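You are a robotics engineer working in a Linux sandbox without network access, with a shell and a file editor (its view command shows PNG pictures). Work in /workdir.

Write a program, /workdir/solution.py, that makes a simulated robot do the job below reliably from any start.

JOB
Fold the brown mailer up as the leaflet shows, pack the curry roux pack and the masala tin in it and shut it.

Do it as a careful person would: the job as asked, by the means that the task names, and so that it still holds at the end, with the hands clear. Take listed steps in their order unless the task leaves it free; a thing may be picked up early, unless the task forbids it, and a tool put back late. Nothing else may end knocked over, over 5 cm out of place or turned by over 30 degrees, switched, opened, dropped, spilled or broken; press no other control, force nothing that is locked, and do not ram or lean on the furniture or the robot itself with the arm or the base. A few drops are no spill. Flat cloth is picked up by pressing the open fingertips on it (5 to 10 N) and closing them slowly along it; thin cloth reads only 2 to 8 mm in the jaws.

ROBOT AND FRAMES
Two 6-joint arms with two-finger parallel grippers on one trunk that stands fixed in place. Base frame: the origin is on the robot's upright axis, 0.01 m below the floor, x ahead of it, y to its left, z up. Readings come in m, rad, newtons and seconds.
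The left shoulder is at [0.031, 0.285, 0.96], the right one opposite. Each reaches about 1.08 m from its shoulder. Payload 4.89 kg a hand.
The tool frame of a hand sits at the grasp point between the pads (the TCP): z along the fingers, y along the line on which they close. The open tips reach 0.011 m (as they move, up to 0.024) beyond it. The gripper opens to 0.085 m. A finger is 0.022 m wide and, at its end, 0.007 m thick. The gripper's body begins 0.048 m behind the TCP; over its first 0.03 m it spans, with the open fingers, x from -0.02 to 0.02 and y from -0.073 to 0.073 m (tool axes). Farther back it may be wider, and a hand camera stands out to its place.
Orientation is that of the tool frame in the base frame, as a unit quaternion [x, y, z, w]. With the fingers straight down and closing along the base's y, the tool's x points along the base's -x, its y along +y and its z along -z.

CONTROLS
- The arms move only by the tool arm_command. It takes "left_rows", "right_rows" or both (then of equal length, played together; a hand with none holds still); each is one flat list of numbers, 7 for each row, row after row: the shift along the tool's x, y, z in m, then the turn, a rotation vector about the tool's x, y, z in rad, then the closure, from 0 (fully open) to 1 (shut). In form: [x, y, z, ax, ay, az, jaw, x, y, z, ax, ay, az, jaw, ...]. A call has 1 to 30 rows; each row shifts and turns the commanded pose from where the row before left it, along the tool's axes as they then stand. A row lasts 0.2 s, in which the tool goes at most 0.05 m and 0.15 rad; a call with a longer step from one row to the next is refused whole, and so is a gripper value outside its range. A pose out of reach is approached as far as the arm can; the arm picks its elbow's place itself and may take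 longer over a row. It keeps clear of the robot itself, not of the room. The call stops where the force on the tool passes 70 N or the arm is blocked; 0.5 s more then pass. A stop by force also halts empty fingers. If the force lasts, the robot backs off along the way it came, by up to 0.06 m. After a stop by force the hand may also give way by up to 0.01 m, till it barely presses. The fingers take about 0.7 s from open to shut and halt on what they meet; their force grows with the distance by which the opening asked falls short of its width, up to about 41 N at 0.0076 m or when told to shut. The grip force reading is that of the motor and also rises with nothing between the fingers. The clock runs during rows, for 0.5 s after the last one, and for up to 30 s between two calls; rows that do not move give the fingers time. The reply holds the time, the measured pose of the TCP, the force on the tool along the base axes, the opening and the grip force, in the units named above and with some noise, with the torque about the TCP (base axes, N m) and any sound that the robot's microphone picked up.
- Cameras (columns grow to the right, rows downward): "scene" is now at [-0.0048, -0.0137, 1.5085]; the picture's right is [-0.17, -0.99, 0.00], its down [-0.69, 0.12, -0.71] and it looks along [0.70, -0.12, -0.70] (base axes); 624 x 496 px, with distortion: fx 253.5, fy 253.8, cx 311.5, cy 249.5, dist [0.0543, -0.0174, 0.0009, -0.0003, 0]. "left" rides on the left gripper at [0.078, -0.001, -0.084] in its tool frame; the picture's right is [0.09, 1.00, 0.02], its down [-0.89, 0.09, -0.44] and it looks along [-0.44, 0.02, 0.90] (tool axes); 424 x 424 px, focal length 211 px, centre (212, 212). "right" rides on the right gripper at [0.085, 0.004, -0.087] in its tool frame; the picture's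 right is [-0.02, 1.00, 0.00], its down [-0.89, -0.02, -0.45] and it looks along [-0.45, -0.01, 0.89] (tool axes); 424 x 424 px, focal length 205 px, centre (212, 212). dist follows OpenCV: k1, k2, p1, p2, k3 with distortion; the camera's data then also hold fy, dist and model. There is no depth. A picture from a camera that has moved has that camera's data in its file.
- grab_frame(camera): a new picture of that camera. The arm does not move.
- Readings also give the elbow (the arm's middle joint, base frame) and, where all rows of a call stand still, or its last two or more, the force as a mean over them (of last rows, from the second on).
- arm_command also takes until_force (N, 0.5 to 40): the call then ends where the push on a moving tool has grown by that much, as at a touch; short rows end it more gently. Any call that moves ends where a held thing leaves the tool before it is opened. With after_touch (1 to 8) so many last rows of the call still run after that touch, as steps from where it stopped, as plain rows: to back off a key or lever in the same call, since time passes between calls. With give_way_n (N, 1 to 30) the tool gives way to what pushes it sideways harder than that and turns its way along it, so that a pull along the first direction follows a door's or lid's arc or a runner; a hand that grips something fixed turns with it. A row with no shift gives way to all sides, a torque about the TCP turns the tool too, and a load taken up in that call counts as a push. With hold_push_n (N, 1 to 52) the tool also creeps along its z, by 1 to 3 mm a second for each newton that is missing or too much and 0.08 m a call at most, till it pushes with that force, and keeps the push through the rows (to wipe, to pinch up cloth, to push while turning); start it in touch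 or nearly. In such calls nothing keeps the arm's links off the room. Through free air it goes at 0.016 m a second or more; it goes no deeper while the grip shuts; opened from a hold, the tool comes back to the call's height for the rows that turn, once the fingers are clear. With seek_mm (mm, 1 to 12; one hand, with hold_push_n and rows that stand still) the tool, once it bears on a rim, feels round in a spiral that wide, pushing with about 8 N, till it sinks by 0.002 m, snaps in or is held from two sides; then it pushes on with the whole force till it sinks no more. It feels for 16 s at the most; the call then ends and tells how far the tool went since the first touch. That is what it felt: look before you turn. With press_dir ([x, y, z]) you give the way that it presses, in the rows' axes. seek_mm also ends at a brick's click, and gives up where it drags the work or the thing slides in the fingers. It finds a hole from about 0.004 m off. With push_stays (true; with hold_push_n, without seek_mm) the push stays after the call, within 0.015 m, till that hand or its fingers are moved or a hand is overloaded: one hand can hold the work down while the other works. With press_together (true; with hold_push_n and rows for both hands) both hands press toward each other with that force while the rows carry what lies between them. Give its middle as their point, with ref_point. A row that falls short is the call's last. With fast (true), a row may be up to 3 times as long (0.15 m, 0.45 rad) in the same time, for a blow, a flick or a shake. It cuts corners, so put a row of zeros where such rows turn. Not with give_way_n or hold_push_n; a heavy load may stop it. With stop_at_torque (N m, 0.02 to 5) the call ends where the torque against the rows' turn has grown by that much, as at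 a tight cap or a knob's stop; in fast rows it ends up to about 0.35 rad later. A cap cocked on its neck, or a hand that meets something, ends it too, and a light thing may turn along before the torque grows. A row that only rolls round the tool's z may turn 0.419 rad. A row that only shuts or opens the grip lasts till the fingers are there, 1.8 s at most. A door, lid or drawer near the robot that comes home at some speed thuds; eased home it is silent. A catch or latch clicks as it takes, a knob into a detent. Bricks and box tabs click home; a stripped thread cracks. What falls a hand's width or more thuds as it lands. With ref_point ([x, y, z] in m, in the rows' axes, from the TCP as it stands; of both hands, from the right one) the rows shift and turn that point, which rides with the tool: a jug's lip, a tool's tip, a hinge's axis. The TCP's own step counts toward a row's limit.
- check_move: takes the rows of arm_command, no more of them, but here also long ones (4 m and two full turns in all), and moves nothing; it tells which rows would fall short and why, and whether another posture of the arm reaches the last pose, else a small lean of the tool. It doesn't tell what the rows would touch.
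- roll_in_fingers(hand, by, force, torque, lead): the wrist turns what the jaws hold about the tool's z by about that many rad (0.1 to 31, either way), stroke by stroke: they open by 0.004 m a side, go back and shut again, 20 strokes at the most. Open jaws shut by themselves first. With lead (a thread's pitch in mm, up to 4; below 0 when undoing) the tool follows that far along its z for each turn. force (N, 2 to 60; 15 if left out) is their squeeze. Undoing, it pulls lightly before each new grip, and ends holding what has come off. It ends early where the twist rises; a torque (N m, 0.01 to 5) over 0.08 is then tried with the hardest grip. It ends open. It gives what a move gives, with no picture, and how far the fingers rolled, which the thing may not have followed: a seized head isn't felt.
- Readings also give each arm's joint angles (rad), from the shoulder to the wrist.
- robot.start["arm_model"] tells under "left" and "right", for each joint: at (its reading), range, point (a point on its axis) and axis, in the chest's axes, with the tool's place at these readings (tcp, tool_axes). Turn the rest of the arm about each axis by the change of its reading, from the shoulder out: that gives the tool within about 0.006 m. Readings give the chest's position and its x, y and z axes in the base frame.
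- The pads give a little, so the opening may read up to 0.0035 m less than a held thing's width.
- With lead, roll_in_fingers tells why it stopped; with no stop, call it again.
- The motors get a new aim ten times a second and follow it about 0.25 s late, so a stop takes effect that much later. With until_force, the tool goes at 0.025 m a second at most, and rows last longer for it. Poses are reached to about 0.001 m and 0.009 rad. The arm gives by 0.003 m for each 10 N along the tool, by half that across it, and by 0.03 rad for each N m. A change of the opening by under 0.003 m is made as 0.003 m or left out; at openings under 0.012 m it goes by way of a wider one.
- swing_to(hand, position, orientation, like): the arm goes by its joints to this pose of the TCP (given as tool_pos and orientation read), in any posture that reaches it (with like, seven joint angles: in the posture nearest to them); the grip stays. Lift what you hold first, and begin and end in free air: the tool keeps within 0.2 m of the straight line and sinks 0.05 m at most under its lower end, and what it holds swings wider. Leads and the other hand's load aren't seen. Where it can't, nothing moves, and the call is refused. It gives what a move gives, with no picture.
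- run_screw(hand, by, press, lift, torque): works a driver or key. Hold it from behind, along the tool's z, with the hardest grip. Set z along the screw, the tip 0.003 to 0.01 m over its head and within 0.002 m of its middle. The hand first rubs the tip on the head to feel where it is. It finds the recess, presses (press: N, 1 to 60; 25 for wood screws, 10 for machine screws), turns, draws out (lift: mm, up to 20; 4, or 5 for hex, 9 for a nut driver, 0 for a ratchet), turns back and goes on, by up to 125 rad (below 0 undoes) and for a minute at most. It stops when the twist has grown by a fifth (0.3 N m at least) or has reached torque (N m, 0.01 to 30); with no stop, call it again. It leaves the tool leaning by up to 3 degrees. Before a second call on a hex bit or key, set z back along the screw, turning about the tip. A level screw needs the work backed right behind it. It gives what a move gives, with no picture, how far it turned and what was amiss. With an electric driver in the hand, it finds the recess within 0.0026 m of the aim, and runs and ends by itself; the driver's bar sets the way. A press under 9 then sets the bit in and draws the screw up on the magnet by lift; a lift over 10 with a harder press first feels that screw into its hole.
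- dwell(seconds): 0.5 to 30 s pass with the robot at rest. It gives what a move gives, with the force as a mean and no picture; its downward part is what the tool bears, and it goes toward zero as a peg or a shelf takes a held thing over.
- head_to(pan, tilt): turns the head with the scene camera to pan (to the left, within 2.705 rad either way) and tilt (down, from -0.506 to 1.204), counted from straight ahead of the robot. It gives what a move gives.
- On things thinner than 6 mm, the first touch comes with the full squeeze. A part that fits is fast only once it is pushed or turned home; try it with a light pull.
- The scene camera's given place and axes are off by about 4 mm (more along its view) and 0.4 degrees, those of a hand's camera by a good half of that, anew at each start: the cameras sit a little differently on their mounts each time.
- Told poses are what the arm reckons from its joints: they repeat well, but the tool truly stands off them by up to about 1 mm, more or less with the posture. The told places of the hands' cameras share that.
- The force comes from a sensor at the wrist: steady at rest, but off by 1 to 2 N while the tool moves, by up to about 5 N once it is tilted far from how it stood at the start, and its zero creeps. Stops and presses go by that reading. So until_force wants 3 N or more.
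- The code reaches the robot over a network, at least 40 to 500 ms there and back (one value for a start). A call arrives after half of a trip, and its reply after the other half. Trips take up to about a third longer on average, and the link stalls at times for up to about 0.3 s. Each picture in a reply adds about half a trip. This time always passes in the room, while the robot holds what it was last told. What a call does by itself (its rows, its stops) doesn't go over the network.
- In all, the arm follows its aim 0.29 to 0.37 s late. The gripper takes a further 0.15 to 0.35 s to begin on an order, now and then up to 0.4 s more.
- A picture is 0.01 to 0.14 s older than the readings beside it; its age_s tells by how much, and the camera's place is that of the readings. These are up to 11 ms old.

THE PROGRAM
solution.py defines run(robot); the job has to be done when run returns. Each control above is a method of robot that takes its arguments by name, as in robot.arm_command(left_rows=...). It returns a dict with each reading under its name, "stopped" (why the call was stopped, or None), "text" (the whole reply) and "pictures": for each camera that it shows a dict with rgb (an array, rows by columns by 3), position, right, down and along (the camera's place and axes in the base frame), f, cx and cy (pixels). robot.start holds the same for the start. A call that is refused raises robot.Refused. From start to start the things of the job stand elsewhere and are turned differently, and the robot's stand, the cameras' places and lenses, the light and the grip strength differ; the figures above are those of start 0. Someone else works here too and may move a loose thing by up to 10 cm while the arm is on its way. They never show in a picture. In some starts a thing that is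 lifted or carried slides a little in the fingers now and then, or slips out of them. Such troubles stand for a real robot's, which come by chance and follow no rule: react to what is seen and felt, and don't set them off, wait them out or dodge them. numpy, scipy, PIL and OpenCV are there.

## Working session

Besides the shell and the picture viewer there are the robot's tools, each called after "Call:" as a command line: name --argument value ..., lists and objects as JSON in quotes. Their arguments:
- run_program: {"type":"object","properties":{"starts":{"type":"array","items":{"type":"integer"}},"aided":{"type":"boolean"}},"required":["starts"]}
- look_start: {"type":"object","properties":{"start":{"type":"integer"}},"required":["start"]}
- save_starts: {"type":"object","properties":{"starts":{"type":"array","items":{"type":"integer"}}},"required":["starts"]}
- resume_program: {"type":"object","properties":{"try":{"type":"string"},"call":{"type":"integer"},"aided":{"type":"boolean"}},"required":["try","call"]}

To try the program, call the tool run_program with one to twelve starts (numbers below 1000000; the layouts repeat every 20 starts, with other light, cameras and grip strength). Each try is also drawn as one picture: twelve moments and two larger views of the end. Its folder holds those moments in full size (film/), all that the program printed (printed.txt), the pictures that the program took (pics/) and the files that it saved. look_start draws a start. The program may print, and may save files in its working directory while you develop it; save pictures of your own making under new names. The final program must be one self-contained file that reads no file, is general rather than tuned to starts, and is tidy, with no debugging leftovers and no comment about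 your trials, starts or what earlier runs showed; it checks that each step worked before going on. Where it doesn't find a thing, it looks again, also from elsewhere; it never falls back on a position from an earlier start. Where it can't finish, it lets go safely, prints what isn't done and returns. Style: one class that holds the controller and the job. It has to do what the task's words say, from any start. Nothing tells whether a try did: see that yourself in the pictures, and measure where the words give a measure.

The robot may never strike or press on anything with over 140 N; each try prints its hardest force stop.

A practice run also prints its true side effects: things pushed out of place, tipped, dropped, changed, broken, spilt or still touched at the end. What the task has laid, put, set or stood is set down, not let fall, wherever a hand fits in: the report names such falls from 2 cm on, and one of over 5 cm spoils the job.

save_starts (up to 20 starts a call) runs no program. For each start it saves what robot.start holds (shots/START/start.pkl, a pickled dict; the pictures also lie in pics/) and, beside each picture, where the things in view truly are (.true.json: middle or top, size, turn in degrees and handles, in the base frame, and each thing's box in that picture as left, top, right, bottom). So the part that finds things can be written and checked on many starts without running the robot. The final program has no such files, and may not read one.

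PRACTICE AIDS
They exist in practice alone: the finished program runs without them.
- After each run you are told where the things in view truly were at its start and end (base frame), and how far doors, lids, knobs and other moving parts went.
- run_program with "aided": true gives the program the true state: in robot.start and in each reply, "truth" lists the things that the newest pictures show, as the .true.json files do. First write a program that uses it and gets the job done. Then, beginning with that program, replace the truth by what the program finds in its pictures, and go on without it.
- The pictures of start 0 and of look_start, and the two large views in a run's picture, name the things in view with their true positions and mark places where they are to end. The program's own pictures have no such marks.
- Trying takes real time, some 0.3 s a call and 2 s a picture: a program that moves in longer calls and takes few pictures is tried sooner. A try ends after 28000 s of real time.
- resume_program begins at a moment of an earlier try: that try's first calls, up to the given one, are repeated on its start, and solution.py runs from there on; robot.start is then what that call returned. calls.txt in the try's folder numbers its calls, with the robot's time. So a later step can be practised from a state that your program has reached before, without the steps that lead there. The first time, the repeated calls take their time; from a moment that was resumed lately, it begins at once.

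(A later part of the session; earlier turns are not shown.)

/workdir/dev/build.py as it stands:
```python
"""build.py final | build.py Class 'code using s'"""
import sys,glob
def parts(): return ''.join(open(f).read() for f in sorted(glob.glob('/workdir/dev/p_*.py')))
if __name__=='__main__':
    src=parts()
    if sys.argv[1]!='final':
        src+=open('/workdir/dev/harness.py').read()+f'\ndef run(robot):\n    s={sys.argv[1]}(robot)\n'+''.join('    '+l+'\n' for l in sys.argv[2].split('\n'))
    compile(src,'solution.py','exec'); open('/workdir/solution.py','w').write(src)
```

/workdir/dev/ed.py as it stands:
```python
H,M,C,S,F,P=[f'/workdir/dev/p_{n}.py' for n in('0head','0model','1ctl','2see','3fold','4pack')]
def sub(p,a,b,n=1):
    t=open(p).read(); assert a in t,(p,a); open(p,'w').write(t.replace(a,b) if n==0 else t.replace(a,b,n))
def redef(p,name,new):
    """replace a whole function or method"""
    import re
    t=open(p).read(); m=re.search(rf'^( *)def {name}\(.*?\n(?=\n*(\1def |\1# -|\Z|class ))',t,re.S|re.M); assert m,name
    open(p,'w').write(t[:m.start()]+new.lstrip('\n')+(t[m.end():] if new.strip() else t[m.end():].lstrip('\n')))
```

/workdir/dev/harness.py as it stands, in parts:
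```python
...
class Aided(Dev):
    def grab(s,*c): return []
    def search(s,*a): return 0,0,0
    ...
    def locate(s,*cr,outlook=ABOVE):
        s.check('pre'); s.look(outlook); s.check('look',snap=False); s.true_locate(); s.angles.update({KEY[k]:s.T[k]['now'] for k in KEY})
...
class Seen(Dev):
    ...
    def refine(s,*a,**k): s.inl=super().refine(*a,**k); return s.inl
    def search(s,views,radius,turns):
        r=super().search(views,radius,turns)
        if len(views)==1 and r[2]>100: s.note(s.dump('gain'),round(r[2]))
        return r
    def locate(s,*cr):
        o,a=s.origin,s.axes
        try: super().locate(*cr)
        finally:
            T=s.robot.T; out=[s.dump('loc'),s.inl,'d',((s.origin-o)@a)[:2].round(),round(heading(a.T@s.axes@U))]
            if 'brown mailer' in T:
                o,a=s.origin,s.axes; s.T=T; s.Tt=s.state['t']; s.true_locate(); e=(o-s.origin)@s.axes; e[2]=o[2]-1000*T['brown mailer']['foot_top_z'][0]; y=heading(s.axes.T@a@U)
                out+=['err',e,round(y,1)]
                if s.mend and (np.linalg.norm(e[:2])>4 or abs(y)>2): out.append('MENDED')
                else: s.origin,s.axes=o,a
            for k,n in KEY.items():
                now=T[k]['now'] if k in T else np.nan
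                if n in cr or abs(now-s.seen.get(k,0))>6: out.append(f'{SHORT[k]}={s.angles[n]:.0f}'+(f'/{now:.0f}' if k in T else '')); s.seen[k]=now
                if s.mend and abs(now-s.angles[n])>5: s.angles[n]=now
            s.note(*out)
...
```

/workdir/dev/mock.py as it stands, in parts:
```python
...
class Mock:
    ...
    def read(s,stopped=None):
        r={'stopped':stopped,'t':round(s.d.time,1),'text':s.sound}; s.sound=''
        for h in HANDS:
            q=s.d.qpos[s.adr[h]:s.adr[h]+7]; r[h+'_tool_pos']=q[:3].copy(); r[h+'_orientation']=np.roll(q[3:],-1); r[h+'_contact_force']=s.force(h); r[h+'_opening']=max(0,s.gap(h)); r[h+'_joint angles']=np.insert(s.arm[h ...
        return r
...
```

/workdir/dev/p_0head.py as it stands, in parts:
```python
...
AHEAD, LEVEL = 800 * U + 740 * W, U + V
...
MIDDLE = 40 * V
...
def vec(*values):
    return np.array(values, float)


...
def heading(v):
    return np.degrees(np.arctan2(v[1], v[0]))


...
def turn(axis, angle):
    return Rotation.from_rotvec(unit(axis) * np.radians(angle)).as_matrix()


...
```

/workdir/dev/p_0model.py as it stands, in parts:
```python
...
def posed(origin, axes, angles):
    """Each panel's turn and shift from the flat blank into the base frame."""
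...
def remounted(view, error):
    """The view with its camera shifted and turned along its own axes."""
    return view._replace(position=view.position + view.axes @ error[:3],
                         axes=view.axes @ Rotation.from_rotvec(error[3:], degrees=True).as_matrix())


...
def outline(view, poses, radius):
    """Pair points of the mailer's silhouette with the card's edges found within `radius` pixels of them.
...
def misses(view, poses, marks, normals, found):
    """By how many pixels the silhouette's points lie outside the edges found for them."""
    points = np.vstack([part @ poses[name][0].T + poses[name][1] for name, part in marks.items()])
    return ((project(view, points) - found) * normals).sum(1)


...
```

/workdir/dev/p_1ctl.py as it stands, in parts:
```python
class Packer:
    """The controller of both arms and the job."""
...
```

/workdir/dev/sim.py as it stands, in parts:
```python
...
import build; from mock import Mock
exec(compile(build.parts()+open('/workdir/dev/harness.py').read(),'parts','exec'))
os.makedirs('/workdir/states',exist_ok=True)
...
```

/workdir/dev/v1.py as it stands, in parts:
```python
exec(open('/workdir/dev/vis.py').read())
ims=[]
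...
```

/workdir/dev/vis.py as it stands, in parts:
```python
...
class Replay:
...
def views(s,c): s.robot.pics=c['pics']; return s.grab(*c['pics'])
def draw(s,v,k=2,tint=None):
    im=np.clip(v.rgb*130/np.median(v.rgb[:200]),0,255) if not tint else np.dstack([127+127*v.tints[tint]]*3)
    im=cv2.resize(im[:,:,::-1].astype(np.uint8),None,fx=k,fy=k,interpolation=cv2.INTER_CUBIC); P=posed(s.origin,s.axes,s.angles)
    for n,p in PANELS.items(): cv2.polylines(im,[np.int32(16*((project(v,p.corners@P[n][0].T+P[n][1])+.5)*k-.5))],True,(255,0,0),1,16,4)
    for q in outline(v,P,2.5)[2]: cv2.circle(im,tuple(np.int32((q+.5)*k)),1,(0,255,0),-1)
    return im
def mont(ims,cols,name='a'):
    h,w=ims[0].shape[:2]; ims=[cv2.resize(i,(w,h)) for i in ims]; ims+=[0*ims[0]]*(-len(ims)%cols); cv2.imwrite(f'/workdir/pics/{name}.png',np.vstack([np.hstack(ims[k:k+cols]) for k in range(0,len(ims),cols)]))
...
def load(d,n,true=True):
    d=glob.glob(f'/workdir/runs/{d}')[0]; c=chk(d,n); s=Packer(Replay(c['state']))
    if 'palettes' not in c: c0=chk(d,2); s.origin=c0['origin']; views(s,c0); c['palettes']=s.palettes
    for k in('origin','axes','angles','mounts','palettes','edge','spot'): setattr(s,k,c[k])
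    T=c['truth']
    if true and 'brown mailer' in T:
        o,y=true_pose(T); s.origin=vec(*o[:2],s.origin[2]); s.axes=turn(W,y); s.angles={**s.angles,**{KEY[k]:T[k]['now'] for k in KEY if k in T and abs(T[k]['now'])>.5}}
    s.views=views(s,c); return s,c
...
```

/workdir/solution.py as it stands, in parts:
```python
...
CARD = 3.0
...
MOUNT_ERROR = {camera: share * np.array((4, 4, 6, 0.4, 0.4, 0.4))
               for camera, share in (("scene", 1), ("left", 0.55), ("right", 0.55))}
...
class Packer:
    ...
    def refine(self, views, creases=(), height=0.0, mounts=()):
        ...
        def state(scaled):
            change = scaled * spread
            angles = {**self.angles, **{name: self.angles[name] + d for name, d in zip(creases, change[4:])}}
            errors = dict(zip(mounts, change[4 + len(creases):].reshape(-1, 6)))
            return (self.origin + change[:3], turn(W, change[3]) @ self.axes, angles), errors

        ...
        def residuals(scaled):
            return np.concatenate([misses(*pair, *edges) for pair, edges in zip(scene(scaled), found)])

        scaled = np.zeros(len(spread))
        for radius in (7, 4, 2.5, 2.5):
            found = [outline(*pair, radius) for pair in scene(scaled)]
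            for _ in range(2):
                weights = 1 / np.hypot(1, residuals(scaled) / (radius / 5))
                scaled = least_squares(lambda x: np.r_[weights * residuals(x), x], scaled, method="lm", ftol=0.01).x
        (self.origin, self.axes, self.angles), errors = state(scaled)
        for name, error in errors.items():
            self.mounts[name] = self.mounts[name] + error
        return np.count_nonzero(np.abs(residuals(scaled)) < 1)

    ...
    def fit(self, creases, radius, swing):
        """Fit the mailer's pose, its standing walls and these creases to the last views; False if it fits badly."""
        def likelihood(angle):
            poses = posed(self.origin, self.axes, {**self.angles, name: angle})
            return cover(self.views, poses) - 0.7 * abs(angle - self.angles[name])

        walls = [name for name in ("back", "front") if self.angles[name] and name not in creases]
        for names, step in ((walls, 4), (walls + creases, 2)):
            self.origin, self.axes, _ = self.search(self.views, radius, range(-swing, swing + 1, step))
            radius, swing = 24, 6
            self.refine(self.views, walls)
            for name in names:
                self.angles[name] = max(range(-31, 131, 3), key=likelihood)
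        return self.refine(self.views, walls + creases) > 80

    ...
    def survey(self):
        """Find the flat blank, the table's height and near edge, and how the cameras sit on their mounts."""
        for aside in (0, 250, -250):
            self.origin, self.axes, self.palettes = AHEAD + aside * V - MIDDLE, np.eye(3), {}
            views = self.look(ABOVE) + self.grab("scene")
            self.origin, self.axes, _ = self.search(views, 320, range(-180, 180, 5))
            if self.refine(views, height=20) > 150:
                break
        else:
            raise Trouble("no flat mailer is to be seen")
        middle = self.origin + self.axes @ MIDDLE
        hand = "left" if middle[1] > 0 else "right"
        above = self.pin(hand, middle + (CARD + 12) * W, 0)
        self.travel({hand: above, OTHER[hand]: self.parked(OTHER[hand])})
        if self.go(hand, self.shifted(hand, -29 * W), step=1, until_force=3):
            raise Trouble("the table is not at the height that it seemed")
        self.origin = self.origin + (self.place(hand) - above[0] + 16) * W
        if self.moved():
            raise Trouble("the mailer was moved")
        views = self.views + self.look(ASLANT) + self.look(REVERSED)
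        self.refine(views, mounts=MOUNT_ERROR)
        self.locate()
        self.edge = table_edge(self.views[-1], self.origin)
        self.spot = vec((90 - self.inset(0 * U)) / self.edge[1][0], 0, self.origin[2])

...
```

Call:
run_program --starts '[37,38,31,33]' --aided true

```text
start 37: the program ran to its end; ended at 76 s after 53 calls; force stops 0; side effects: none; picture: runs/032_start37/film.png
truly, at the start (base frame, m): brown mailer middle [0.859, 0.063, 0.749], turned 86.0 degrees; curry roux pack middle [1.03, 0.409, 0.756], turned 180.0 degrees; brown mailer inside top [0.855, 0.063, 0.75], turned 86.0 degrees; masala tin middle [0.954, -0.317, 0.757], turned 0.0 degrees; brown mailer left lid wing middle [0.688, -0.03, 0.749], turned to 0.0 degrees (shut 90.0, open 0.0); brown mailer left back ear middle [0.77, -0.043, 0.749], turned to 0.0 degrees (shut 90.0, open 0.0); lid middle [0.314, 0.951, 0.811], turned -91.0 degrees; brown mailer left inner wall middle [0.845, -0.13, 0.749], turned to -0.0 degrees (shut 90.0, open 0.0); brown mailer tuck flap middle [0.618, 0.081, 0.749], turned to -0.0 degrees (shut 90.0, open 0.0); brown mailer left wall top middle [0.848, -0.097, 0.749], turned to -0.0 degrees (shut 90.0, open 0.0); brown mailer lid middle [0.695, 0.075, 0.749], turned to -0.0 degrees (shut 90.0, open 0.0); brown mailer left outer wall middle [0.85, -0.062, 0.749], turned to -0.0 degrees (shut 90.0, open 0.0); onion jar middle [0.314, 0.951, 0.771], turned -91.0 degrees; brown mailer back wall middle [0.776, 0.069, 0.749], turned to -0.0 degrees (shut 90.0, open 0.0)
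truly, at the end (base frame, m): brown mailer middle [0.859, 0.063, 0.749], turned 86.0 degrees; curry roux pack middle [1.03, 0.409, 0.756], turned 180.0 degrees; brown mailer inside top [0.855, 0.063, 0.75], turned 86.0 degrees; masala tin middle [0.954, -0.317, 0.757], turned 0.0 degrees; brown mailer left back ear middle [0.77, -0.043, 0.749], turned to 0.0 degrees (shut 90.0, open 0.0); brown mailer left wall top middle [0.848, -0.097, 0.749], turned to -0.0 degrees (shut 90.0, open 0.0); brown mailer left outer wall middle [0.85, -0.062, 0.749], turned to -0.0 degrees (shut 90.0, open 0.0); brown mailer left inner wall middle [0.845, -0.13, 0.749], turned to -0.0 degrees (shut 90.0, open 0.0); brown mailer left lid wing middle [0.688, -0.03, 0.749], turned to 0.0 degrees (shut 90.0, open 0.0); brown mailer left front ear middle [0.932, -0.055, 0.749], turned to -0.0 degrees (shut 90.0, open 0.0); brown mailer back wall middle [0.776, 0.069, 0.749], turned to -0.0 degrees (shut 90.0, open 0.0); brown mailer lid middle [0.695, 0.075, 0.749], turned to -0.0 degrees (shut 90.0, open 0.0); brown mailer front wall middle [0.942, 0.057, 0.749], turned to 0.0 degrees (shut 90.0, open 0.0); brown mailer tuck flap middle [0.618, 0.081, 0.749], turned to -0.0 degrees (shut 90.0, open 0.0); brown mailer right back ear middle [0.786, 0.181, 0.749], turned to 0.0 degrees (shut 90.0, open 0.0); brown mailer right lid wing middle [0.703, 0.18, 0.749], turned to 0.0 degrees (shut 90.0, open 0.0)
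truly, parts that move: brown mailer left lid wing turns from 90 (shut) to 0 (open) degrees: 0 at the start, 0 to 0 on the way, 0 at the end; brown mailer left back ear turns from 90 (shut) to 0 (open) degrees: 0 at the start, 0 to 0 on the way, 0 at the end; brown mailer left inner wall turns from 90 (shut) to 0 (open) degrees: -0 at the start, -0 to -0 on the way, -0 at the end; brown mailer tuck flap turns from 90 (shut) to 0 (open) degrees: -0 at the start, -0 to -0 on the way, -0 at the end; brown mailer left wall top turns from 90 (shut) to 0 (open) degrees: -0 at the start, -0 to -0 on the way, -0 at the end; brown mailer lid turns from 90 (shut) to 0 (open) degrees: -0 at the start, -0 to -0 on the way, -0 at the end; brown mailer left outer wall turns from 90 (shut) to 0 (open) degrees: -0 at the start, -0 to -0 on the way, -0 at the end; brown mailer back wall turns from 90 (shut) to 0 (open) degrees: -0 at the start, -0 to -0 on the way, -0 at the end
Trouble with finding the mailer: no flat mailer is to be seen.
Trouble with finding the mailer: no flat mailer is to be seen.
Trouble with finding the mailer: no flat mailer is to be seen.
Not done: finding the mailer, making room on the left, making room on the right, the front wall, the back wall, the first two ears, the other two ears, the first side, the second side, packing the curry roux pack, packing the masala tin, the lid's first wing, the lid's second wing, shutting the lid

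start 38: the program crashed; ended at 146 s after 76 calls; force stops 0; side effects: order box is still touched; picture: runs/032_start38/film.png
truly, at the start (base frame, m): brown mailer middle [0.708, 0.088, 0.74], turned -78.0 degrees; curry roux pack middle [0.79, 0.337, 0.747], turned -33.0 degrees; brown mailer inside top [0.712, 0.089, 0.742], turned -78.0 degrees; masala tin middle [0.879, -0.151, 0.748], turned 2.0 degrees; brown mailer right inner wall middle [0.75, -0.101, 0.74], turned to -0.0 degrees (shut 90.0, open 0.0); brown mailer right wall top middle [0.742, -0.068, 0.74], turned to -0.0 degrees (shut 90.0, open 0.0); brown mailer left inner wall middle [0.666, 0.277, 0.74], turned to -0.0 degrees (shut 90.0, open 0.0); brown mailer right front ear middle [0.652, -0.04, 0.74], turned to -0.0 degrees (shut 90.0, open 0.0); brown mailer right outer wall middle [0.735, -0.034, 0.74], turned to -0.0 degrees (shut 90.0, open 0.0); brown mailer left wall top middle [0.674, 0.244, 0.74], turned to -0.0 degrees (shut 90.0, open 0.0); brown mailer left outer wall middle [0.681, 0.21, 0.74], turned to -0.0 degrees (shut 90.0, open 0.0); brown mailer left front ear middle [0.604, 0.18, 0.74], turned to -0.0 degrees (shut 90.0, open 0.0); brown mailer right back ear middle [0.812, -0.005, 0.74], turned to 0.0 degrees (shut 90.0, open 0.0); brown mailer left back ear middle [0.763, 0.215, 0.74], turned to 0.0 degrees (shut 90.0, open 0.0); brown mailer front wall middle [0.627, 0.07, 0.74], turned to 0.0 degrees (shut 90.0, open 0.0); brown mailer right lid wing middle [0.891, 0.02, 0.74], turned to 0.0 degrees (shut 90.0, open 0.0)
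truly, at the end (base frame, m): brown mailer middle [0.64, 0.001, 0.74], turned -88.0 degrees; curry roux pack middle [0.79, 0.337, 0.747], turned -33.0 degrees; brown mailer inside top [0.644, 0.001, 0.742], turned -88.0 degrees; masala tin middle [0.88, -0.243, 0.748], turned 2.0 degrees; brown mailer back wall middle [0.724, 0.004, 0.74], turned to 0.0 degrees (shut 90.0, open 0.0); brown mailer front wall middle [0.589, -0.001, 0.772], turned to 89.3 degrees (shut 90.0, open 0.0); brown mailer left front ear middle [0.577, 0.11, 0.77], turned to -20.3 degrees (shut 90.0, open 0.0); brown mailer right back ear middle [0.726, -0.109, 0.74], turned to 0.1 degrees (shut 90.0, open 0.0); brown mailer right outer wall middle [0.645, -0.124, 0.74], turned to 0.0 degrees (shut 90.0, open 0.0); brown mailer lid middle [0.805, 0.007, 0.74], turned to -0.0 degrees (shut 90.0, open 0.0); brown mailer left back ear middle [0.718, 0.116, 0.74], turned to 0.1 degrees (shut 90.0, open 0.0); brown mailer right front ear middle [0.585, -0.113, 0.77], turned to -20.3 degrees (shut 90.0, open 0.0); brown mailer left outer wall middle [0.636, 0.126, 0.74], turned to 0.0 degrees (shut 90.0, open 0.0); brown mailer right wall top middle [0.646, -0.159, 0.74], turned to -0.0 degrees (shut 90.0, open 0.0); brown mailer right lid wing middle [0.809, -0.098, 0.74], turned to 0.0 degrees (shut 90.0, open 0.0); brown mailer left lid wing middle [0.801, 0.112, 0.74], turned to 0.0 degrees (shut 90.0, open 0.0)
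truly, parts that move: brown mailer right inner wall turns from 90 (shut) to 0 (open) degrees: -0 at the start, -0 to -0 on the way, 0 at the end; brown mailer right wall top turns from 90 (shut) to 0 (open) degrees: -0 at the start, -0 to -0 on the way, -0 at the end; brown mailer left inner wall turns from 90 (shut) to 0 (open) degrees: -0 at the start, -0 to -0 on the way, 0 at the end; brown mailer right front ear turns from 90 (shut) to 0 (open) degrees: -0 at the start, -39.1 to -0 on the way, -20.3 at the end; brown mailer right outer wall turns from 90 (shut) to 0 (open) degrees: -0 at the start, -0 to -0 on the way, 0 at the end; brown mailer left wall top turns from 90 (shut) to 0 (open) degrees: -0 at the start, -0 to -0 on the way, -0 at the end; brown mailer left outer wall turns from 90 (shut) to 0 (open) degrees: -0 at the start, -0 to -0 on the way, 0 at the end; brown mailer left front ear turns from 90 (shut) to 0 (open) degrees: -0 at the start, -39.1 to 0.1 on the way, -20.3 at the end
Traceback (most recent call last):
  File "solution.py", line 1218, in run
    s.watch=("side","lw","rw"); s.run()
                                ~~~~~^^
  File "solution.py", line 1074, in run
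    action(*arguments)
    ~~~~~~^^^^^^^^^^^^
  File "solution.py", line 1209, in told
    try: f(*a)
         ~^^^^
  File "solution.py", line 747, in raise_front
    self.expect({"front": 88}, 20)
    ~~~~~~~~~~~^^^^^^^^^^^^^^^^^^^
  File "solution.py", line 610, in expect
    self.locate(*angles, outlook=outlook)
    ~~~~~~~~~~~^^^^^^^^^^^^^^^^^^^^^^^^^^
TypeError: Seen.locate() got an unexpected keyword argument 'outlook'

start 31: the program crashed; ended at 213 s after 102 calls; force stops 0; side effects: order box is still touched; picture: runs/032_start31/film.png
truly, at the start (base frame, m): brown mailer middle [0.799, -0.044, 0.732], turned 35.0 degrees; curry roux pack middle [0.868, 0.48, 0.74], turned -93.0 degrees; brown mailer inside top [0.797, -0.041, 0.733], turned 35.0 degrees; masala tin middle [1.029, -0.268, 0.739], turned 19.0 degrees; brown mailer tuck flap middle [0.659, 0.153, 0.732], turned to -0.0 degrees (shut 90.0, open 0.0); brown mailer right lid wing middle [0.79, 0.151, 0.732], turned to 0.0 degrees (shut 90.0, open 0.0); brown mailer lid middle [0.704, 0.09, 0.732], turned to -0.0 degrees (shut 90.0, open 0.0)
truly, at the end (base frame, m): brown mailer middle [0.71, -0.004, 0.732], turned -87.0 degrees; brown mailer inside top [0.714, -0.004, 0.733], turned -87.0 degrees; masala tin middle [1.029, -0.268, 0.739], turned 19.0 degrees; brown mailer back wall middle [0.793, 0.001, 0.732], turned to 0.0 degrees (shut 90.0, open 0.0); brown mailer front wall middle [0.659, -0.007, 0.763], turned to 90.4 degrees (shut 90.0, open 0.0); brown mailer left front ear middle [0.643, 0.103, 0.762], turned to -24.8 degrees (shut 90.0, open 0.0); brown mailer right back ear middle [0.798, -0.112, 0.732], turned to 0.1 degrees (shut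 90.0, open 0.0); brown mailer right outer wall middle [0.717, -0.129, 0.732], turned to 0.0 degrees (shut 90.0, open 0.0); brown mailer lid middle [0.874, 0.005, 0.732], turned to -0.0 degrees (shut 90.0, open 0.0); brown mailer left back ear middle [0.785, 0.113, 0.732], turned to 0.0 degrees (shut 90.0, open 0.0); brown mailer right front ear middle [0.655, -0.118, 0.762], turned to -24.8 degrees (shut 90.0, open 0.0); brown mailer left outer wall middle [0.702, 0.121, 0.732], turned to 0.2 degrees (shut 90.0, open 0.0); brown mailer right wall top middle [0.719, -0.164, 0.732], turned to -0.0 degrees (shut 90.0, open 0.0); brown mailer right lid wing middle [0.88, -0.1, 0.732], turned to 0.0 degrees (shut 90.0, open 0.0); brown mailer left lid wing middle [0.868, 0.11, 0.732], turned to 0.0 degrees (shut 90.0, open 0.0); brown mailer left wall top middle [0.7, 0.155, 0.732], turned to -0.2 degrees (shut 90.0, open 0.0)
truly, parts that move: brown mailer tuck flap turns from 90 (shut) to 0 (open) degrees: -0 at the start, -0 to -0 on the way, 0 at the end; brown mailer right lid wing turns from 90 (shut) to 0 (open) degrees: 0 at the start, 0 to 0 on the way, 0 at the end; brown mailer lid turns from 90 (shut) to 0 (open) degrees: -0 at the start, -0 to -0 on the way, -0 at the end; brown mailer front wall turns from 90 (shut) to 0 (open) degrees: 0 at the start, 0 to 151.4 on the way, 90.4 at the end; brown mailer right back ear turns from 90 (shut) to 0 (open) degrees: 0 at the start, 0 to 0.1 on the way, 0.1 at the end; brown mailer left front ear turns from 90 (shut) to 0 (open) degrees: -0 at the start, -46.3 to -0 on the way, -24.8 at the end; brown mailer back wall turns from 90 (shut) to 0 (open) degrees: -0 at the start, -0 to -0 on the way, 0 at the end; brown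 mailer left outer wall turns from 90 (shut) to 0 (open) degrees: -0 at the start, -0 to 0.5 on the way, 0.2 at the end
Traceback (most recent call last):
  File "solution.py", line 1218, in run
    s.watch=("side","lw","rw"); s.run()
                                ~~~~~^^
  File "solution.py", line 1074, in run
    action(*arguments)
    ~~~~~~^^^^^^^^^^^^
  File "solution.py", line 1209, in told
    try: f(*a)
         ~^^^^
  File "solution.py", line 747, in raise_front
    self.expect({"front": 88}, 20)
    ~~~~~~~~~~~^^^^^^^^^^^^^^^^^^^
  File "solution.py", line 610, in expect
    self.locate(*angles, outlook=outlook)
    ~~~~~~~~~~~^^^^^^^^^^^^^^^^^^^^^^^^^^
TypeError: Seen.locate() got an unexpected keyword argument 'outlook'

start 33: the program crashed; ended at 243 s after 127 calls; force stops 0; side effects: order box is still touched; picture: runs/032_start33/film.png
truly, at the start (base frame, m): brown mailer middle [0.807, -0.196, 0.744], turned -162.0 degrees; curry roux pack middle [0.852, 0.13, 0.751], turned 110.0 degrees; brown mailer inside top [0.808, -0.199, 0.745], turned -162.0 degrees; masala tin middle [0.817, -0.578, 0.751], turned -36.0 degrees; brown mailer front wall middle [0.782, -0.117, 0.744], turned to 0.0 degrees (shut 90.0, open 0.0); brown mailer right front ear middle [0.675, -0.152, 0.744], turned to -0.0 degrees (shut 90.0, open 0.0); brown mailer left front ear middle [0.89, -0.084, 0.744], turned to -0.0 degrees (shut 90.0, open 0.0); brown mailer right lid wing middle [0.756, -0.384, 0.744], turned to 0.0 degrees (shut 90.0, open 0.0); brown mailer right back ear middle [0.724, -0.307, 0.744], turned to 0.0 degrees (shut 90.0, open 0.0); brown mailer right inner wall middle [0.622, -0.254, 0.744], turned to -0.0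 degrees (shut 90.0, open 0.0); brown mailer right outer wall middle [0.688, -0.233, 0.744], turned to -0.0 degrees (shut 90.0, open 0.0); brown mailer right wall top middle [0.655, -0.244, 0.744], turned to -0.0 degrees (shut 90.0, open 0.0); brown mailer left outer wall middle [0.926, -0.158, 0.744], turned to -0.0 degrees (shut 90.0, open 0.0)
truly, at the end (base frame, m): brown mailer middle [0.662, 0.004, 0.744], turned -94.0 degrees; curry roux pack middle [0.856, 0.31, 0.751], turned 110.0 degrees; brown mailer inside top [0.666, 0.003, 0.745], turned -94.0 degrees; masala tin middle [0.817, -0.578, 0.751], turned -36.0 degrees; brown mailer back wall middle [0.745, -0.001, 0.744], turned to 0.0 degrees (shut 90.0, open 0.0); brown mailer front wall middle [0.611, 0.007, 0.775], turned to 90.5 degrees (shut 90.0, open 0.0); brown mailer left front ear middle [0.609, 0.118, 0.774], turned to -24.9 degrees (shut 90.0, open 0.0); brown mailer right back ear middle [0.737, -0.114, 0.744], turned to 0.2 degrees (shut 90.0, open 0.0); brown mailer right outer wall middle [0.655, -0.121, 0.744], turned to 0.0 degrees (shut 90.0, open 0.0); brown mailer lid middle [0.826, -0.006, 0.744], turned to -0.0 degrees (shut 90.0, open 0.0); brown mailer left back ear middle [0.751, 0.111, 0.744], turned to 0.0 degrees (shut 90.0, open 0.0); brown mailer right front ear middle [0.595, -0.103, 0.774], turned to -24.9 degrees (shut 90.0, open 0.0); brown mailer left outer wall middle [0.67, 0.128, 0.744], turned to 0.0 degrees (shut 90.0, open 0.0); brown mailer right wall top middle [0.652, -0.156, 0.744], turned to -0.0 degrees (shut 90.0, open 0.0); brown mailer right lid wing middle [0.82, -0.111, 0.744], turned to 0.0 degrees (shut 90.0, open 0.0); brown mailer left wall top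 middle [0.672, 0.163, 0.744], turned to -0.0 degrees (shut 90.0, open 0.0)
truly, parts that move: brown mailer front wall turns from 90 (shut) to 0 (open) degrees: 0 at the start, 0 to 151.5 on the way, 90.5 at the end; brown mailer right front ear turns from 90 (shut) to 0 (open) degrees: -0 at the start, -46.5 to -0 on the way, -24.9 at the end; brown mailer left front ear turns from 90 (shut) to 0 (open) degrees: -0 at the start, -46.5 to -0 on the way, -24.9 at the end; brown mailer right lid wing turns from 90 (shut) to 0 (open) degrees: 0 at the start, 0 to 0 on the way, 0 at the end; brown mailer right back ear turns from 90 (shut) to 0 (open) degrees: 0 at the start, 0 to 0.2 on the way, 0.2 at the end; brown mailer right inner wall turns from 90 (shut) to 0 (open) degrees: -0 at the start, -0 to -0 on the way, -0 at the end; brown mailer right outer wall turns from 90 (shut) to 0 (open) degrees: -0 at the start, -0 to -0 on the way, 0 at the end; brown mailer right wall top turns from 90 (shut) to 0 (open) degrees: -0 at the start, -0 to -0 on the way, -0 at the end
Traceback (most recent call last):
  File "solution.py", line 1218, in run
    s.watch=("side","lw","rw"); s.run()
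                                ~~~~~^^
  File "solution.py", line 1074, in run
    action(*arguments)
    ~~~~~~^^^^^^^^^^^^
  File "solution.py", line 1209, in told
    try: f(*a)
         ~^^^^
  File "solution.py", line 747, in raise_front
    self.expect({"front": 88}, 20)
    ~~~~~~~~~~~^^^^^^^^^^^^^^^^^^^
  File "solution.py", line 610, in expect
    self.locate(*angles, outlook=outlook)
    ~~~~~~~~~~~^^^^^^^^^^^^^^^^^^^^^^^^^^
TypeError: Seen.locate() got an unexpected keyword argument 'outlook'
```

```bash
cd /workdir && python3 dev/r.py 032
```

```text
032_start31 |mailer@0 #1 n412 err [0.2 -2.9 -0.5] 0.1 |left@41 |right@48 |wall@53 TROUBLE 212.8 TypeError("Seen.locate() got an unexpected keyword argument 'outlook'")
032_start33 |mailer@0 #1 n385 err [-0.9 -2.7 0.5] -0.2 |left@35 |right@70 |wall@76 TROUBLE 243.1 TypeError("Seen.locate() got an unexpected keyword argument 'outlook'")
032_start37 |mailer@0 TROUBLE 19.2 Trouble('no flat mailer is to be seen') |mailer@29 TROUBLE 46.4 Trouble('no flat mailer is to be seen') |mailer@55 TROUBLE 71.7 Trouble('no flat mailer is to be seen')
032_start38 |mailer@0 |left@34 |right@41 |wall@60 TROUBLE 146.4 TypeError("Seen.locate() got an unexpected keyword argument 'outlook'")
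```

```bash
cd /workdir && python3 - <<'EOF'
exec(open('dev/ed.py').read())
sub('dev/harness.py','def locate(s,*cr):\n        o,a','def locate(s,*cr,**k):\n        o,a'); sub('dev/harness.py','try: super().locate(*cr)','try: super().locate(*cr,**k)')
open('dev/vis.py','a').write('''def shot(f):
    import json; j=json.load(open(f[:-4]+'.json')); j['rgb']=cv2.imread(f)[:,:,::-1]; return j
''')
EOF
ls runs/032_start37/pics | head -8 | tr '\n' ' '; cat runs/032_start37/pics/$(ls runs/032_start37/pics | grep json | sed -n 4p) | tr -d ' \n' | cut -c1-400
```

```text
000_left.json 000_left.png 000_right.json 000_right.png 000_scene.json 000_scene.png 004_left.json 004_left.png {"position":[0.7294,0.151,1.1171],"right":[0.0666,0.9076,-0.4146],"down":[0.9217,0.1032,0.374],"along":[0.3822,-0.407,-0.8297],"f":198.4,"cx":212.0,"cy":212.0,"age_s":0.024}
```

```bash
cd /workdir && cat > /tmp/s1.py <<'EOF'
exec(open('/workdir/dev/vis.py').read())
st=pickle.load(open('shots/17/start.pkl','rb')); ims=[]
for d in sorted(glob.glob('runs/03[12]*')):
    s=Packer(Replay(st)); s.origin=AHEAD-MIDDLE
    s.robot.pics={f.split('_')[-1][:-4]:shot(f) for f in sorted(glob.glob(d+'/pics/*.png'))[3:6]}
    vs=s.grab('left','right','scene'); s.origin,s.axes,_=s.search(vs,320,range(-180,180,5)); print(d,s.origin,heading(s.axes[:,0]).round(),s.refine(vs,height=20),s.origin,[(np.round(100*g),round(c,2)) for g,c in s.palettes.values()])
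    if '37' in d: ims+=[draw(s,v,1) for v in vs]+[draw(s,v,1,'card') for v in vs]
mont(ims,3)
EOF
python3 /tmp/s1.py
```

```text
runs/031_start14 [ 840. -208.  740.] 145.0 248 [ 840.5 -206.5  740.6] [(array([100.,  95., 104.], dtype=float32), 0.33), (array([ 96.,  94., 110.], dtype=float32), 0.3), (array([ 92.,  95., 113.], dtype=float32), 0.38)]
runs/031_start2 [756.  56. 740.] -120.0 275 [755.   56.6 744.3] [(array([102., 105.,  93.], dtype=float32), 0.35), (array([100.,  98., 102.], dtype=float32), 0.34), (array([ 95., 102., 103.], dtype=float32), 0.35)]
runs/032_start31 [792. -48. 740.] 35.0 194 [800.5 -46.5 728.8] [(array([ 94.,  98., 108.], dtype=float32), 0.38), (array([ 96.,  96., 108.], dtype=float32), 0.42), (array([ 99.,  95., 106.], dtype=float32), 0.37)]
runs/032_start33 [ 808. -192.  740.] -165.0 227 [ 806.8 -192.4  739.6] [(array([102.,  98., 100.], dtype=float32), 0.38), (array([ 98., 102., 100.], dtype=float32), 0.39), (array([ 98., 102., 100.], dtype=float32), 0.48)]
runs/032_start37 [860.  64. 740.] 85.0 148 [860.5  62.6 749.3] [(array([100., 100., 100.], dtype=float32), 0.45), (array([102.,  99.,  99.], dtype=float32), 0.4), (array([104., 101.,  95.], dtype=float32), 0.51)]
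runs/032_start38 [704.  84. 740.] -75.0 245 [707.2  87.7 733.2] [(array([106., 101.,  93.], dtype=float32), 0.27), (array([108.,  99.,  93.], dtype=float32), 0.38), (array([104., 101.,  95.], dtype=float32), 0.28)]
```

View /workdir/pics/a.png

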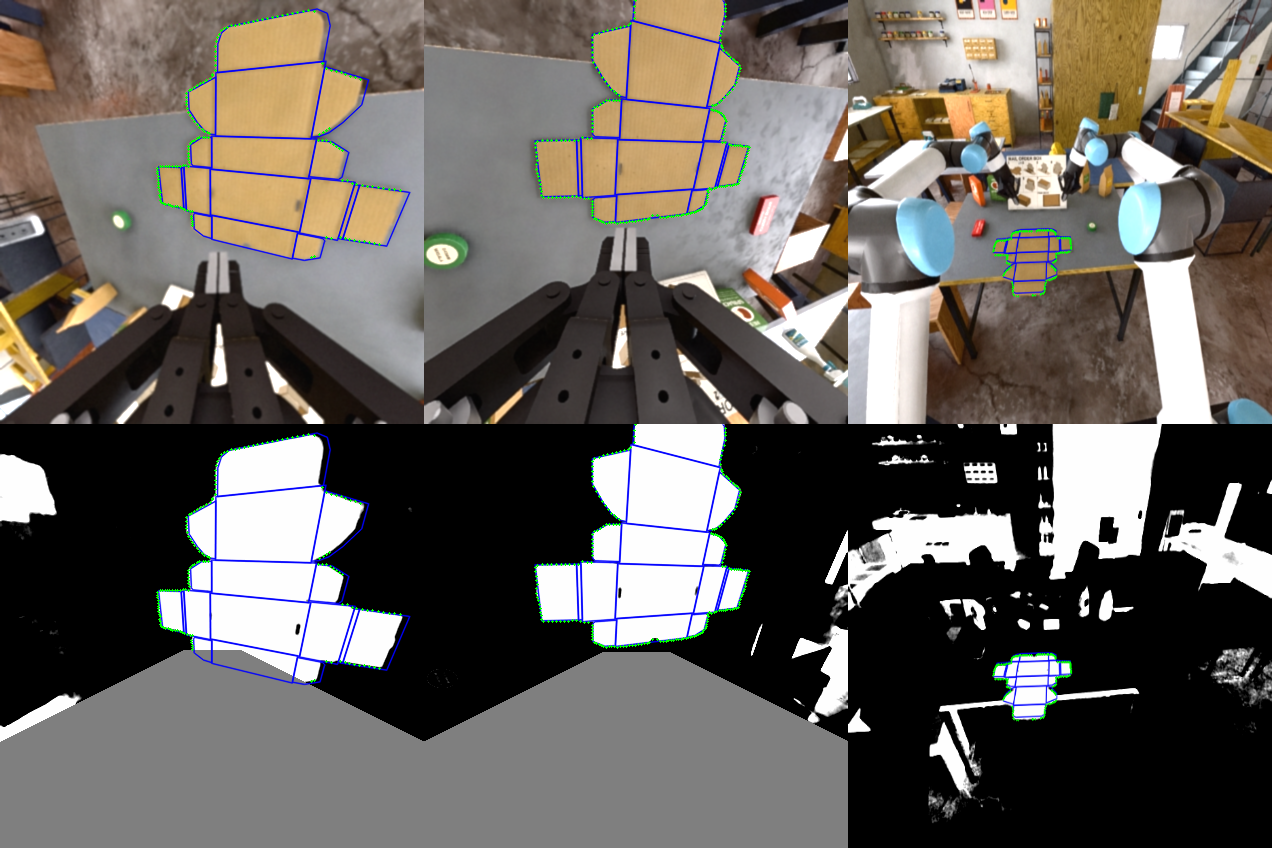

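```bash
cd /workdir && cat > /tmp/s2.py <<'EOF'
exec(open('/workdir/dev/vis.py').read())
st=pickle.load(open('shots/17/start.pkl','rb'))
def solo(s,v):
    P=posed(s.origin,s.axes,s.angles); x=np.zeros(6)
    for r in(8,4,2.5):
        e=outline(remounted(v,x),P,r); f=least_squares(lambda x:np.r_[misses(remounted(v,x),P,*e),x/(8,8,8,1,1,1)],x,loss='soft_l1'); x=f.x
    return x,np.std(f.fun).round(2),len(f.fun),np.std(misses(v,P,*e)).round(2)
s=Packer(Replay(st)); s.origin=vec(859,63,747.5); s.axes=turn(W,85.8)
for f in sorted(glob.glob('runs/032_start37/pics/*_left.png'))[1:7]:
    s.robot.pics={'left':shot(f)}; print(f[-12:],s.robot.pics['left']['age_s'],*solo(s,s.grab('left')[0]))
for n in(2,12,19,21,25,34,35):
    s,c=load('031_start14',n); print(n,*[x for v in s.views[:2] for x in (c['pics'][v.camera]['age_s'],*solo(s,v))])
print(open('runs/032_start37/calls.txt').read()[:330].replace('\n','; '))
EOF
python3 /tmp/s2.py
```

```text
004_left.png 0.024 [ 5.5  2.6 -2.9  0.3 -0.  -0.1] 0.4 219 2.52
010_left.png 0.025 [ 6.   1.3 -3.8  0.1 -0.1 -0.1] 0.32 232 1.31
015_left.png 0.026 [ 5.2 -2.9 -3.  -0.5  0.1  0. ] 0.38 114 1.96
022_left.png 0.041 [ 5.4  2.4 -3.2  0.3 -0.  -0.1] 0.37 228 2.17
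026_left.png 0.056 [ 5.6  2.9 -2.9  0.3 -0.1 -0.1] 0.38 219 2.43
032_left.png 0.05 [ 6.1  1.5 -3.6  0.2 -0.1 -0.1] 0.35 232 1.26
2 0.027 [ 0.3 -0.7 -0.3 -0.1 -0.  -0.1] 0.35 215 0.39 0.035 [ 2.8 -0.3 -1.  -0.2 -0.3 -0.3] 0.43 211 0.57
12 0.038 [ 0.2  0.1  0.4 -0.   0.  -0.1] 0.39 205 0.46 0.031 [ 2.1  0.4 -0.8 -0.  -0.3 -0.1] 0.36 211 0.47
19 0.046 [-1.  -1.6 -0.6 -0.2  0.   0.1] 0.37 222 0.44 0.05 [-0.4 -2.5 -0.9 -0.4  0.1 -0.1] 0.26 207 0.29
21 0.039 [-0.1 -1.8 -0.5 -0.3 -0.   0. ] 0.33 227 0.41 0.033 [-0.4 -2.6 -0.9 -0.4  0.1 -0.2] 0.31 206 0.37
25 0.016 [ 1.2 -2.   0.9 -0.2 -0.2 -0.1] 0.36 179 0.5 0.02 [ 3.6 -0.2 -0.7 -0.1 -0.5 -0.1] 0.42 234 0.51
34 0.035 [-1.2  0.6  0.5  0.   0.1  0.1] 0.37 212 0.51 0.032 [ 3.5  1.7  0.4  0.2 -0.5 -0. ] 0.37 223 0.47
35 0.019 [-1.9  2.   1.   0.2  0.3 -0.1] 0.42 222 0.58 0.019 [-0.3  0.7 -0.3  0.   0.1 -0.2] 0.47 267 0.58
1 5.2 s arm_command; 2 6.3 s arm_command; 3 6.6 s grab_frame; 4 7.0 s grab_frame; 5 7.5 s grab_frame; 6 11.6 s arm_command; 7 12.7 s arm_command; 8 13.0 s grab_frame; 9 13.3 s grab_frame; 10 13.8 s grab_frame; 11 19.2 s arm_command; 12 19.5 s grab_frame; 13 19.9 s grab_frame; 14 20.2 s grab_frame; 15 23.9 s arm_command; 16 27.6 s arm_command; 1
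```

```bash
cd /workdir && python3 - <<'EOF'
exec(open('dev/ed.py').read())
sub(S,'''        (self.origin, self.axes, self.angles), errors = state(scaled)
''','''        count = np.count_nonzero(np.abs(residuals(scaled)) < 1)
        (self.origin, self.axes, self.angles), errors = state(scaled)
'''); sub(S,'return np.count_nonzero(np.abs(residuals(scaled)) < 1)','return count')
sub(S,'''            self.origin, self.axes, self.palettes = AHEAD + aside * V - MIDDLE, np.eye(3), {}
''','''            self.origin, self.axes = AHEAD + aside * V - MIDDLE, np.eye(3)
            self.mounts, self.palettes = dict.fromkeys(MOUNT_ERROR, np.zeros(6)), {}
''')
sub(S,'self.refine(views, height=20) > 150','self.refine(views, height=20, mounts=MOUNT_ERROR) > 200')
sub(S,'(CARD + 12) * W','(CARD + 16) * W'); sub(S,'-29 * W','-40 * W'); sub(S,'above[0] + 16','above[0] + 20')
sub(S,'walls + creases) > 80','walls + creases) > 150')
EOF
sed -i 's/s.refine(vs,height=20)/s.refine(vs,height=20,mounts=MOUNT_ERROR)/; s/,\[(np.round(100\*g).*values()\])/)/' /tmp/s1.py; python3 /tmp/s1.py;  python3 dev/tv.py 031_start2; python3 dev/build.py Seen 's.watch=("side","lw","rw"); s.run()'; python3 -m pyflakes solution.py 2>&1 | head -5
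```

```text
runs/031_start14 [ 840. -208.  740.] 145.0 573 [ 842.9 -209.1  734.9]
runs/031_start2 [756.  56. 740.] -120.0 600 [755.7  58.  743.5]
runs/032_start31 [792. -48. 740.] 35.0 601 [800.3 -45.8 728.2]
runs/032_start33 [ 808. -192.  740.] -165.0 559 [ 806.5 -196.2  738.6]
runs/032_start37 [860.  64. 740.] 85.0 648 [858.8  60.6 748.9]
runs/032_start38 [704.  84. 740.] -75.0 613 [708.5  88.5 735. ]
031_start2 rms [0.4 1.  0.3] front=88/88 (1) back=90/89 (-0) front ear=110/100 back ear=91/87 (-17,-17) front ear=101/102 back ear=93/92 (-17,-18) outer=90/90 (1) outer=90/90 (0) #29[-0.3 -2.4 -0.3] front=91/85 front=90/82 wing=103/101 (5) wing=105/100 (-1) lid=84/92 (54)
python3.13: No module named pyflakes
```

Call:
run_program --starts '[37,38]' --aided true

```text
start 37: the program ran to its end; ended at 1451 s after 600 calls; force stops 0; side effects: none; picture: runs/033_start37/film.png
truly, at the start (base frame, m): brown mailer middle [0.859, 0.063, 0.749], turned 86.0 degrees; curry roux pack middle [1.03, 0.409, 0.756], turned 180.0 degrees; brown mailer inside top [0.855, 0.063, 0.75], turned 86.0 degrees; masala tin middle [0.954, -0.317, 0.757], turned 0.0 degrees; brown mailer left lid wing middle [0.688, -0.03, 0.749], turned to 0.0 degrees (shut 90.0, open 0.0); brown mailer left back ear middle [0.77, -0.043, 0.749], turned to 0.0 degrees (shut 90.0, open 0.0); lid middle [0.314, 0.951, 0.811], turned -91.0 degrees; brown mailer left inner wall middle [0.845, -0.13, 0.749], turned to -0.0 degrees (shut 90.0, open 0.0); brown mailer tuck flap middle [0.618, 0.081, 0.749], turned to -0.0 degrees (shut 90.0, open 0.0); brown mailer left wall top middle [0.848, -0.097, 0.749], turned to -0.0 degrees (shut 90.0, open 0.0); brown mailer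 lid middle [0.695, 0.075, 0.749], turned to -0.0 degrees (shut 90.0, open 0.0); brown mailer left outer wall middle [0.85, -0.062, 0.749], turned to -0.0 degrees (shut 90.0, open 0.0); onion jar middle [0.314, 0.951, 0.771], turned -91.0 degrees; brown mailer back wall middle [0.776, 0.069, 0.749], turned to -0.0 degrees (shut 90.0, open 0.0)
truly, at the end (base frame, m): brown mailer right wall top middle [0.778, -0.088, 0.812], turned to 93.1 degrees (shut 90.0, open 0.0); brown mailer left wall top middle [0.76, 0.091, 0.812], turned to 93.2 degrees (shut 90.0, open 0.0); brown mailer right lid wing middle [0.779, -0.076, 0.787], turned to 100.5 degrees (shut 90.0, open 0.0); brown mailer right outer wall middle [0.779, -0.092, 0.781], turned to 89.6 degrees (shut 90.0, open 0.0); brown mailer left lid wing middle [0.763, 0.079, 0.787], turned to 100.2 degrees (shut 90.0, open 0.0); brown mailer left outer wall middle [0.76, 0.094, 0.781], turned to 89.6 degrees (shut 90.0, open 0.0); brown mailer right inner wall middle [0.778, -0.085, 0.781], turned to 86.3 degrees (shut 90.0, open 0.0); brown mailer left inner wall middle [0.761, 0.087, 0.781], turned to 86.1 degrees (shut 90.0, open 0.0); brown mailer lid middle [0.77, 0.001, 0.809], turned to 91.5 degrees (shut 90.0, open 0.0); brown mailer front wall middle [0.718, -0.004, 0.78], turned to 89.2 degrees (shut 90.0, open 0.0); brown mailer back wall middle [0.82, 0.006, 0.78], turned to 91.2 degrees (shut 90.0, open 0.0)
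truly, parts that move: brown mailer left lid wing turns from 90 (shut) to 0 (open) degrees: 0 at the start, -1.5 to 167.7 on the way, 100.2 at the end; brown mailer left back ear turns from 90 (shut) to 0 (open) degrees: 0 at the start, -33.7 to 158.2 on the way, 89.9 at the end; brown mailer left inner wall turns from 90 (shut) to 0 (open) degrees: -0 at the start, -0 to 103.7 on the way, 86.1 at the end; brown mailer tuck flap turns from 90 (shut) to 0 (open) degrees: -0 at the start, -0.6 to 115.3 on the way, 88.1 at the end; brown mailer left wall top turns from 90 (shut) to 0 (open) degrees: -0 at the start, -0.2 to 98.6 on the way, 93.2 at the end; brown mailer lid turns from 90 (shut) to 0 (open) degrees: -0 at the start, -18.3 to 91.5 on the way, 91.5 at the end; brown mailer left outer wall turns from 90 (shut) to 0 (open) degrees: -0 at the start, -1.6 to 90.5 on the way, 89.6 at the end; brown mailer back wall turns from 90 (shut) to 0 (open) degrees: -0 at the start, -0 to 149.5 on the way, 91.2 at the end
Trouble with shutting the lid: the crease tuck stands at 82 degrees.
Trouble with shutting the lid: the crease tuck stands at 77 degrees.
Trouble with shutting the lid: the crease tuck stands at 82 degrees.
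Not done: shutting the lid

start 38: the program ran to its end; ended at 1210 s after 583 calls; force stops 0; side effects: none; picture: runs/033_start38/film.png
truly, at the start (base frame, m): brown mailer middle [0.708, 0.088, 0.74], turned -78.0 degrees; curry roux pack middle [0.79, 0.337, 0.747], turned -33.0 degrees; brown mailer inside top [0.712, 0.089, 0.742], turned -78.0 degrees; masala tin middle [0.879, -0.151, 0.748], turned 2.0 degrees; brown mailer right inner wall middle [0.75, -0.101, 0.74], turned to -0.0 degrees (shut 90.0, open 0.0); brown mailer right wall top middle [0.742, -0.068, 0.74], turned to -0.0 degrees (shut 90.0, open 0.0); brown mailer left inner wall middle [0.666, 0.277, 0.74], turned to -0.0 degrees (shut 90.0, open 0.0); brown mailer right front ear middle [0.652, -0.04, 0.74], turned to -0.0 degrees (shut 90.0, open 0.0); brown mailer right outer wall middle [0.735, -0.034, 0.74], turned to -0.0 degrees (shut 90.0, open 0.0); brown mailer left wall top middle [0.674, 0.244, 0.74], turned to -0.0 degrees (shut 90.0, open 0.0); brown mailer left outer wall middle [0.681, 0.21, 0.74], turned to -0.0 degrees (shut 90.0, open 0.0); brown mailer left front ear middle [0.604, 0.18, 0.74], turned to -0.0 degrees (shut 90.0, open 0.0); brown mailer right back ear middle [0.812, -0.005, 0.74], turned to 0.0 degrees (shut 90.0, open 0.0); brown mailer left back ear middle [0.763, 0.215, 0.74], turned to 0.0 degrees (shut 90.0, open 0.0); brown mailer front wall middle [0.627, 0.07, 0.74], turned to 0.0 degrees (shut 90.0, open 0.0); brown mailer right lid wing middle [0.891, 0.02, 0.74], turned to 0.0 degrees (shut 90.0, open 0.0)
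truly, at the end (base frame, m): brown mailer right wall top middle [0.667, -0.09, 0.803], turned to 93.3 degrees (shut 90.0, open 0.0); brown mailer left wall top middle [0.649, 0.09, 0.803], turned to 91.6 degrees (shut 90.0, open 0.0); brown mailer right lid wing middle [0.668, -0.078, 0.778], turned to 99.3 degrees (shut 90.0, open 0.0); brown mailer right outer wall middle [0.668, -0.093, 0.772], turned to 89.6 degrees (shut 90.0, open 0.0); brown mailer left lid wing middle [0.652, 0.078, 0.778], turned to 100.0 degrees (shut 90.0, open 0.0); brown mailer right inner wall middle [0.667, -0.086, 0.772], turned to 86.1 degrees (shut 90.0, open 0.0); brown mailer left outer wall middle [0.649, 0.093, 0.772], turned to 89.6 degrees (shut 90.0, open 0.0); brown mailer left inner wall middle [0.65, 0.086, 0.773], turned to 87.7 degrees (shut 90.0, open 0.0); brown mailer lid middle [0.659, 0.0, 0.801], turned to 91.5 degrees (shut 90.0, open 0.0); brown mailer front wall middle [0.607, -0.005, 0.772], turned to 89.2 degrees (shut 90.0, open 0.0); brown mailer back wall middle [0.709, 0.005, 0.772], turned to 91.2 degrees (shut 90.0, open 0.0)
truly, parts that move: brown mailer right inner wall turns from 90 (shut) to 0 (open) degrees: -0 at the start, -0 to 102.4 on the way, 86.1 at the end; brown mailer right wall top turns from 90 (shut) to 0 (open) degrees: -0 at the start, -0 to 98.4 on the way, 93.3 at the end; brown mailer left inner wall turns from 90 (shut) to 0 (open) degrees: -0 at the start, -0 to 113.7 on the way, 87.7 at the end; brown mailer right front ear turns from 90 (shut) to 0 (open) degrees: -0 at the start, -41.5 to 167.5 on the way, 89.8 at the end; brown mailer right outer wall turns from 90 (shut) to 0 (open) degrees: -0 at the start, -0 to 90.4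 on the way, 89.6 at the end; brown mailer left wall top turns from 90 (shut) to 0 (open) degrees: -0 at the start, -0 to 91.9 on the way, 91.6 at the end; brown mailer left outer wall turns from 90 (shut) to 0 (open) degrees: -0 at the start, -0.1 to 91 on the way, 89.6 at the end; brown mailer left front ear turns from 90 (shut) to 0 (open) degrees: -0 at the start, -41.5 to 166.9 on the way, 89.5 at the end
Trouble with the first side: the crease ('outer', -1) stands at 52 degrees.
Trouble with shutting the lid: the crease tuck stands at 81 degrees.
Trouble with shutting the lid: the crease tuck stands at 81 degrees.
Trouble with shutting the lid: the crease tuck stands at 81 degrees.
Not done: shutting the lid
```

```bash
cd /workdir && python3 dev/r.py 033
```

```text
033_start37 |mailer@0 #1 n651 err [-2.6 0.1 1.1] 0.1 |left@47 |right@54 |wall@61 F=88/89 |wall@306 gain B=89/89 |ears@416 B=77/77 rfe=101/100 rbe=95/94 |ears@491 lfe=101/100 lbe=94/94 |side@565 click@656.7 B=91/89 LO=89/90 |side@676 click@769.2 RO=90/90 |pack@790 thud@887.8 packed curry [-0 -1 11] 0 |tin@889 gain packed masal [1 0 29] 0 |wing@990 rw=101/101 |wing@1034 lw=103/100 |lid@1081 lid=88/92 tuck=82/88 TROUBLE 1196.8 Trouble('the crease tuck stands at 82 degrees') |lid@1207 lid=85/92 tuck=77/88 TROUBLE 1319.9 Trouble('the crease tuck stands at 77 degrees') |lid@1331 lid=88/92 tuck=82/88 TROUBLE 1445.2 Trouble('the crease tuck stands at 82 degrees')
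033_start38 |mailer@0 |left@38 |right@44 |wall@62 F=89/90 |wall@157 gain B=89/88 |ears@257 B=74/73 rfe=104/100 rbe=91/75 |ears@326 lfe=95/99 lbe=84/78 lw=0/8 |side@395 watch 434.9 lw:32 watch 438.9 lw:13 lbe=84/96 LO=52/52 TROUBLE 486.6 Trouble("the crease ('outer', -1) stands at 52 degrees") |side@493 click@568.9 B=90/88 LO=89/90 |side@586 click@662.4 RO=91/90 |pack@679 packed curry [1 -5 12] 0 |tin@747 packed masal [1 1 29] 0 |wing@788 rw=100/100 |wing@831 lw=103/100 |lid@875 lid=87/92 tuck=81/88 TROUBLE 979.8 Trouble('the crease tuck stands at 81 degrees') |lid@988 lid=87/92 tuck=81/88 TROUBLE 1093.9 Trouble('the crease tuck stands at 81 degrees') |lid@1102 lid=88/92 tuck=81/88 TROUBLE 1206.1 Trouble('the crease tuck stands at 81 degrees')
```

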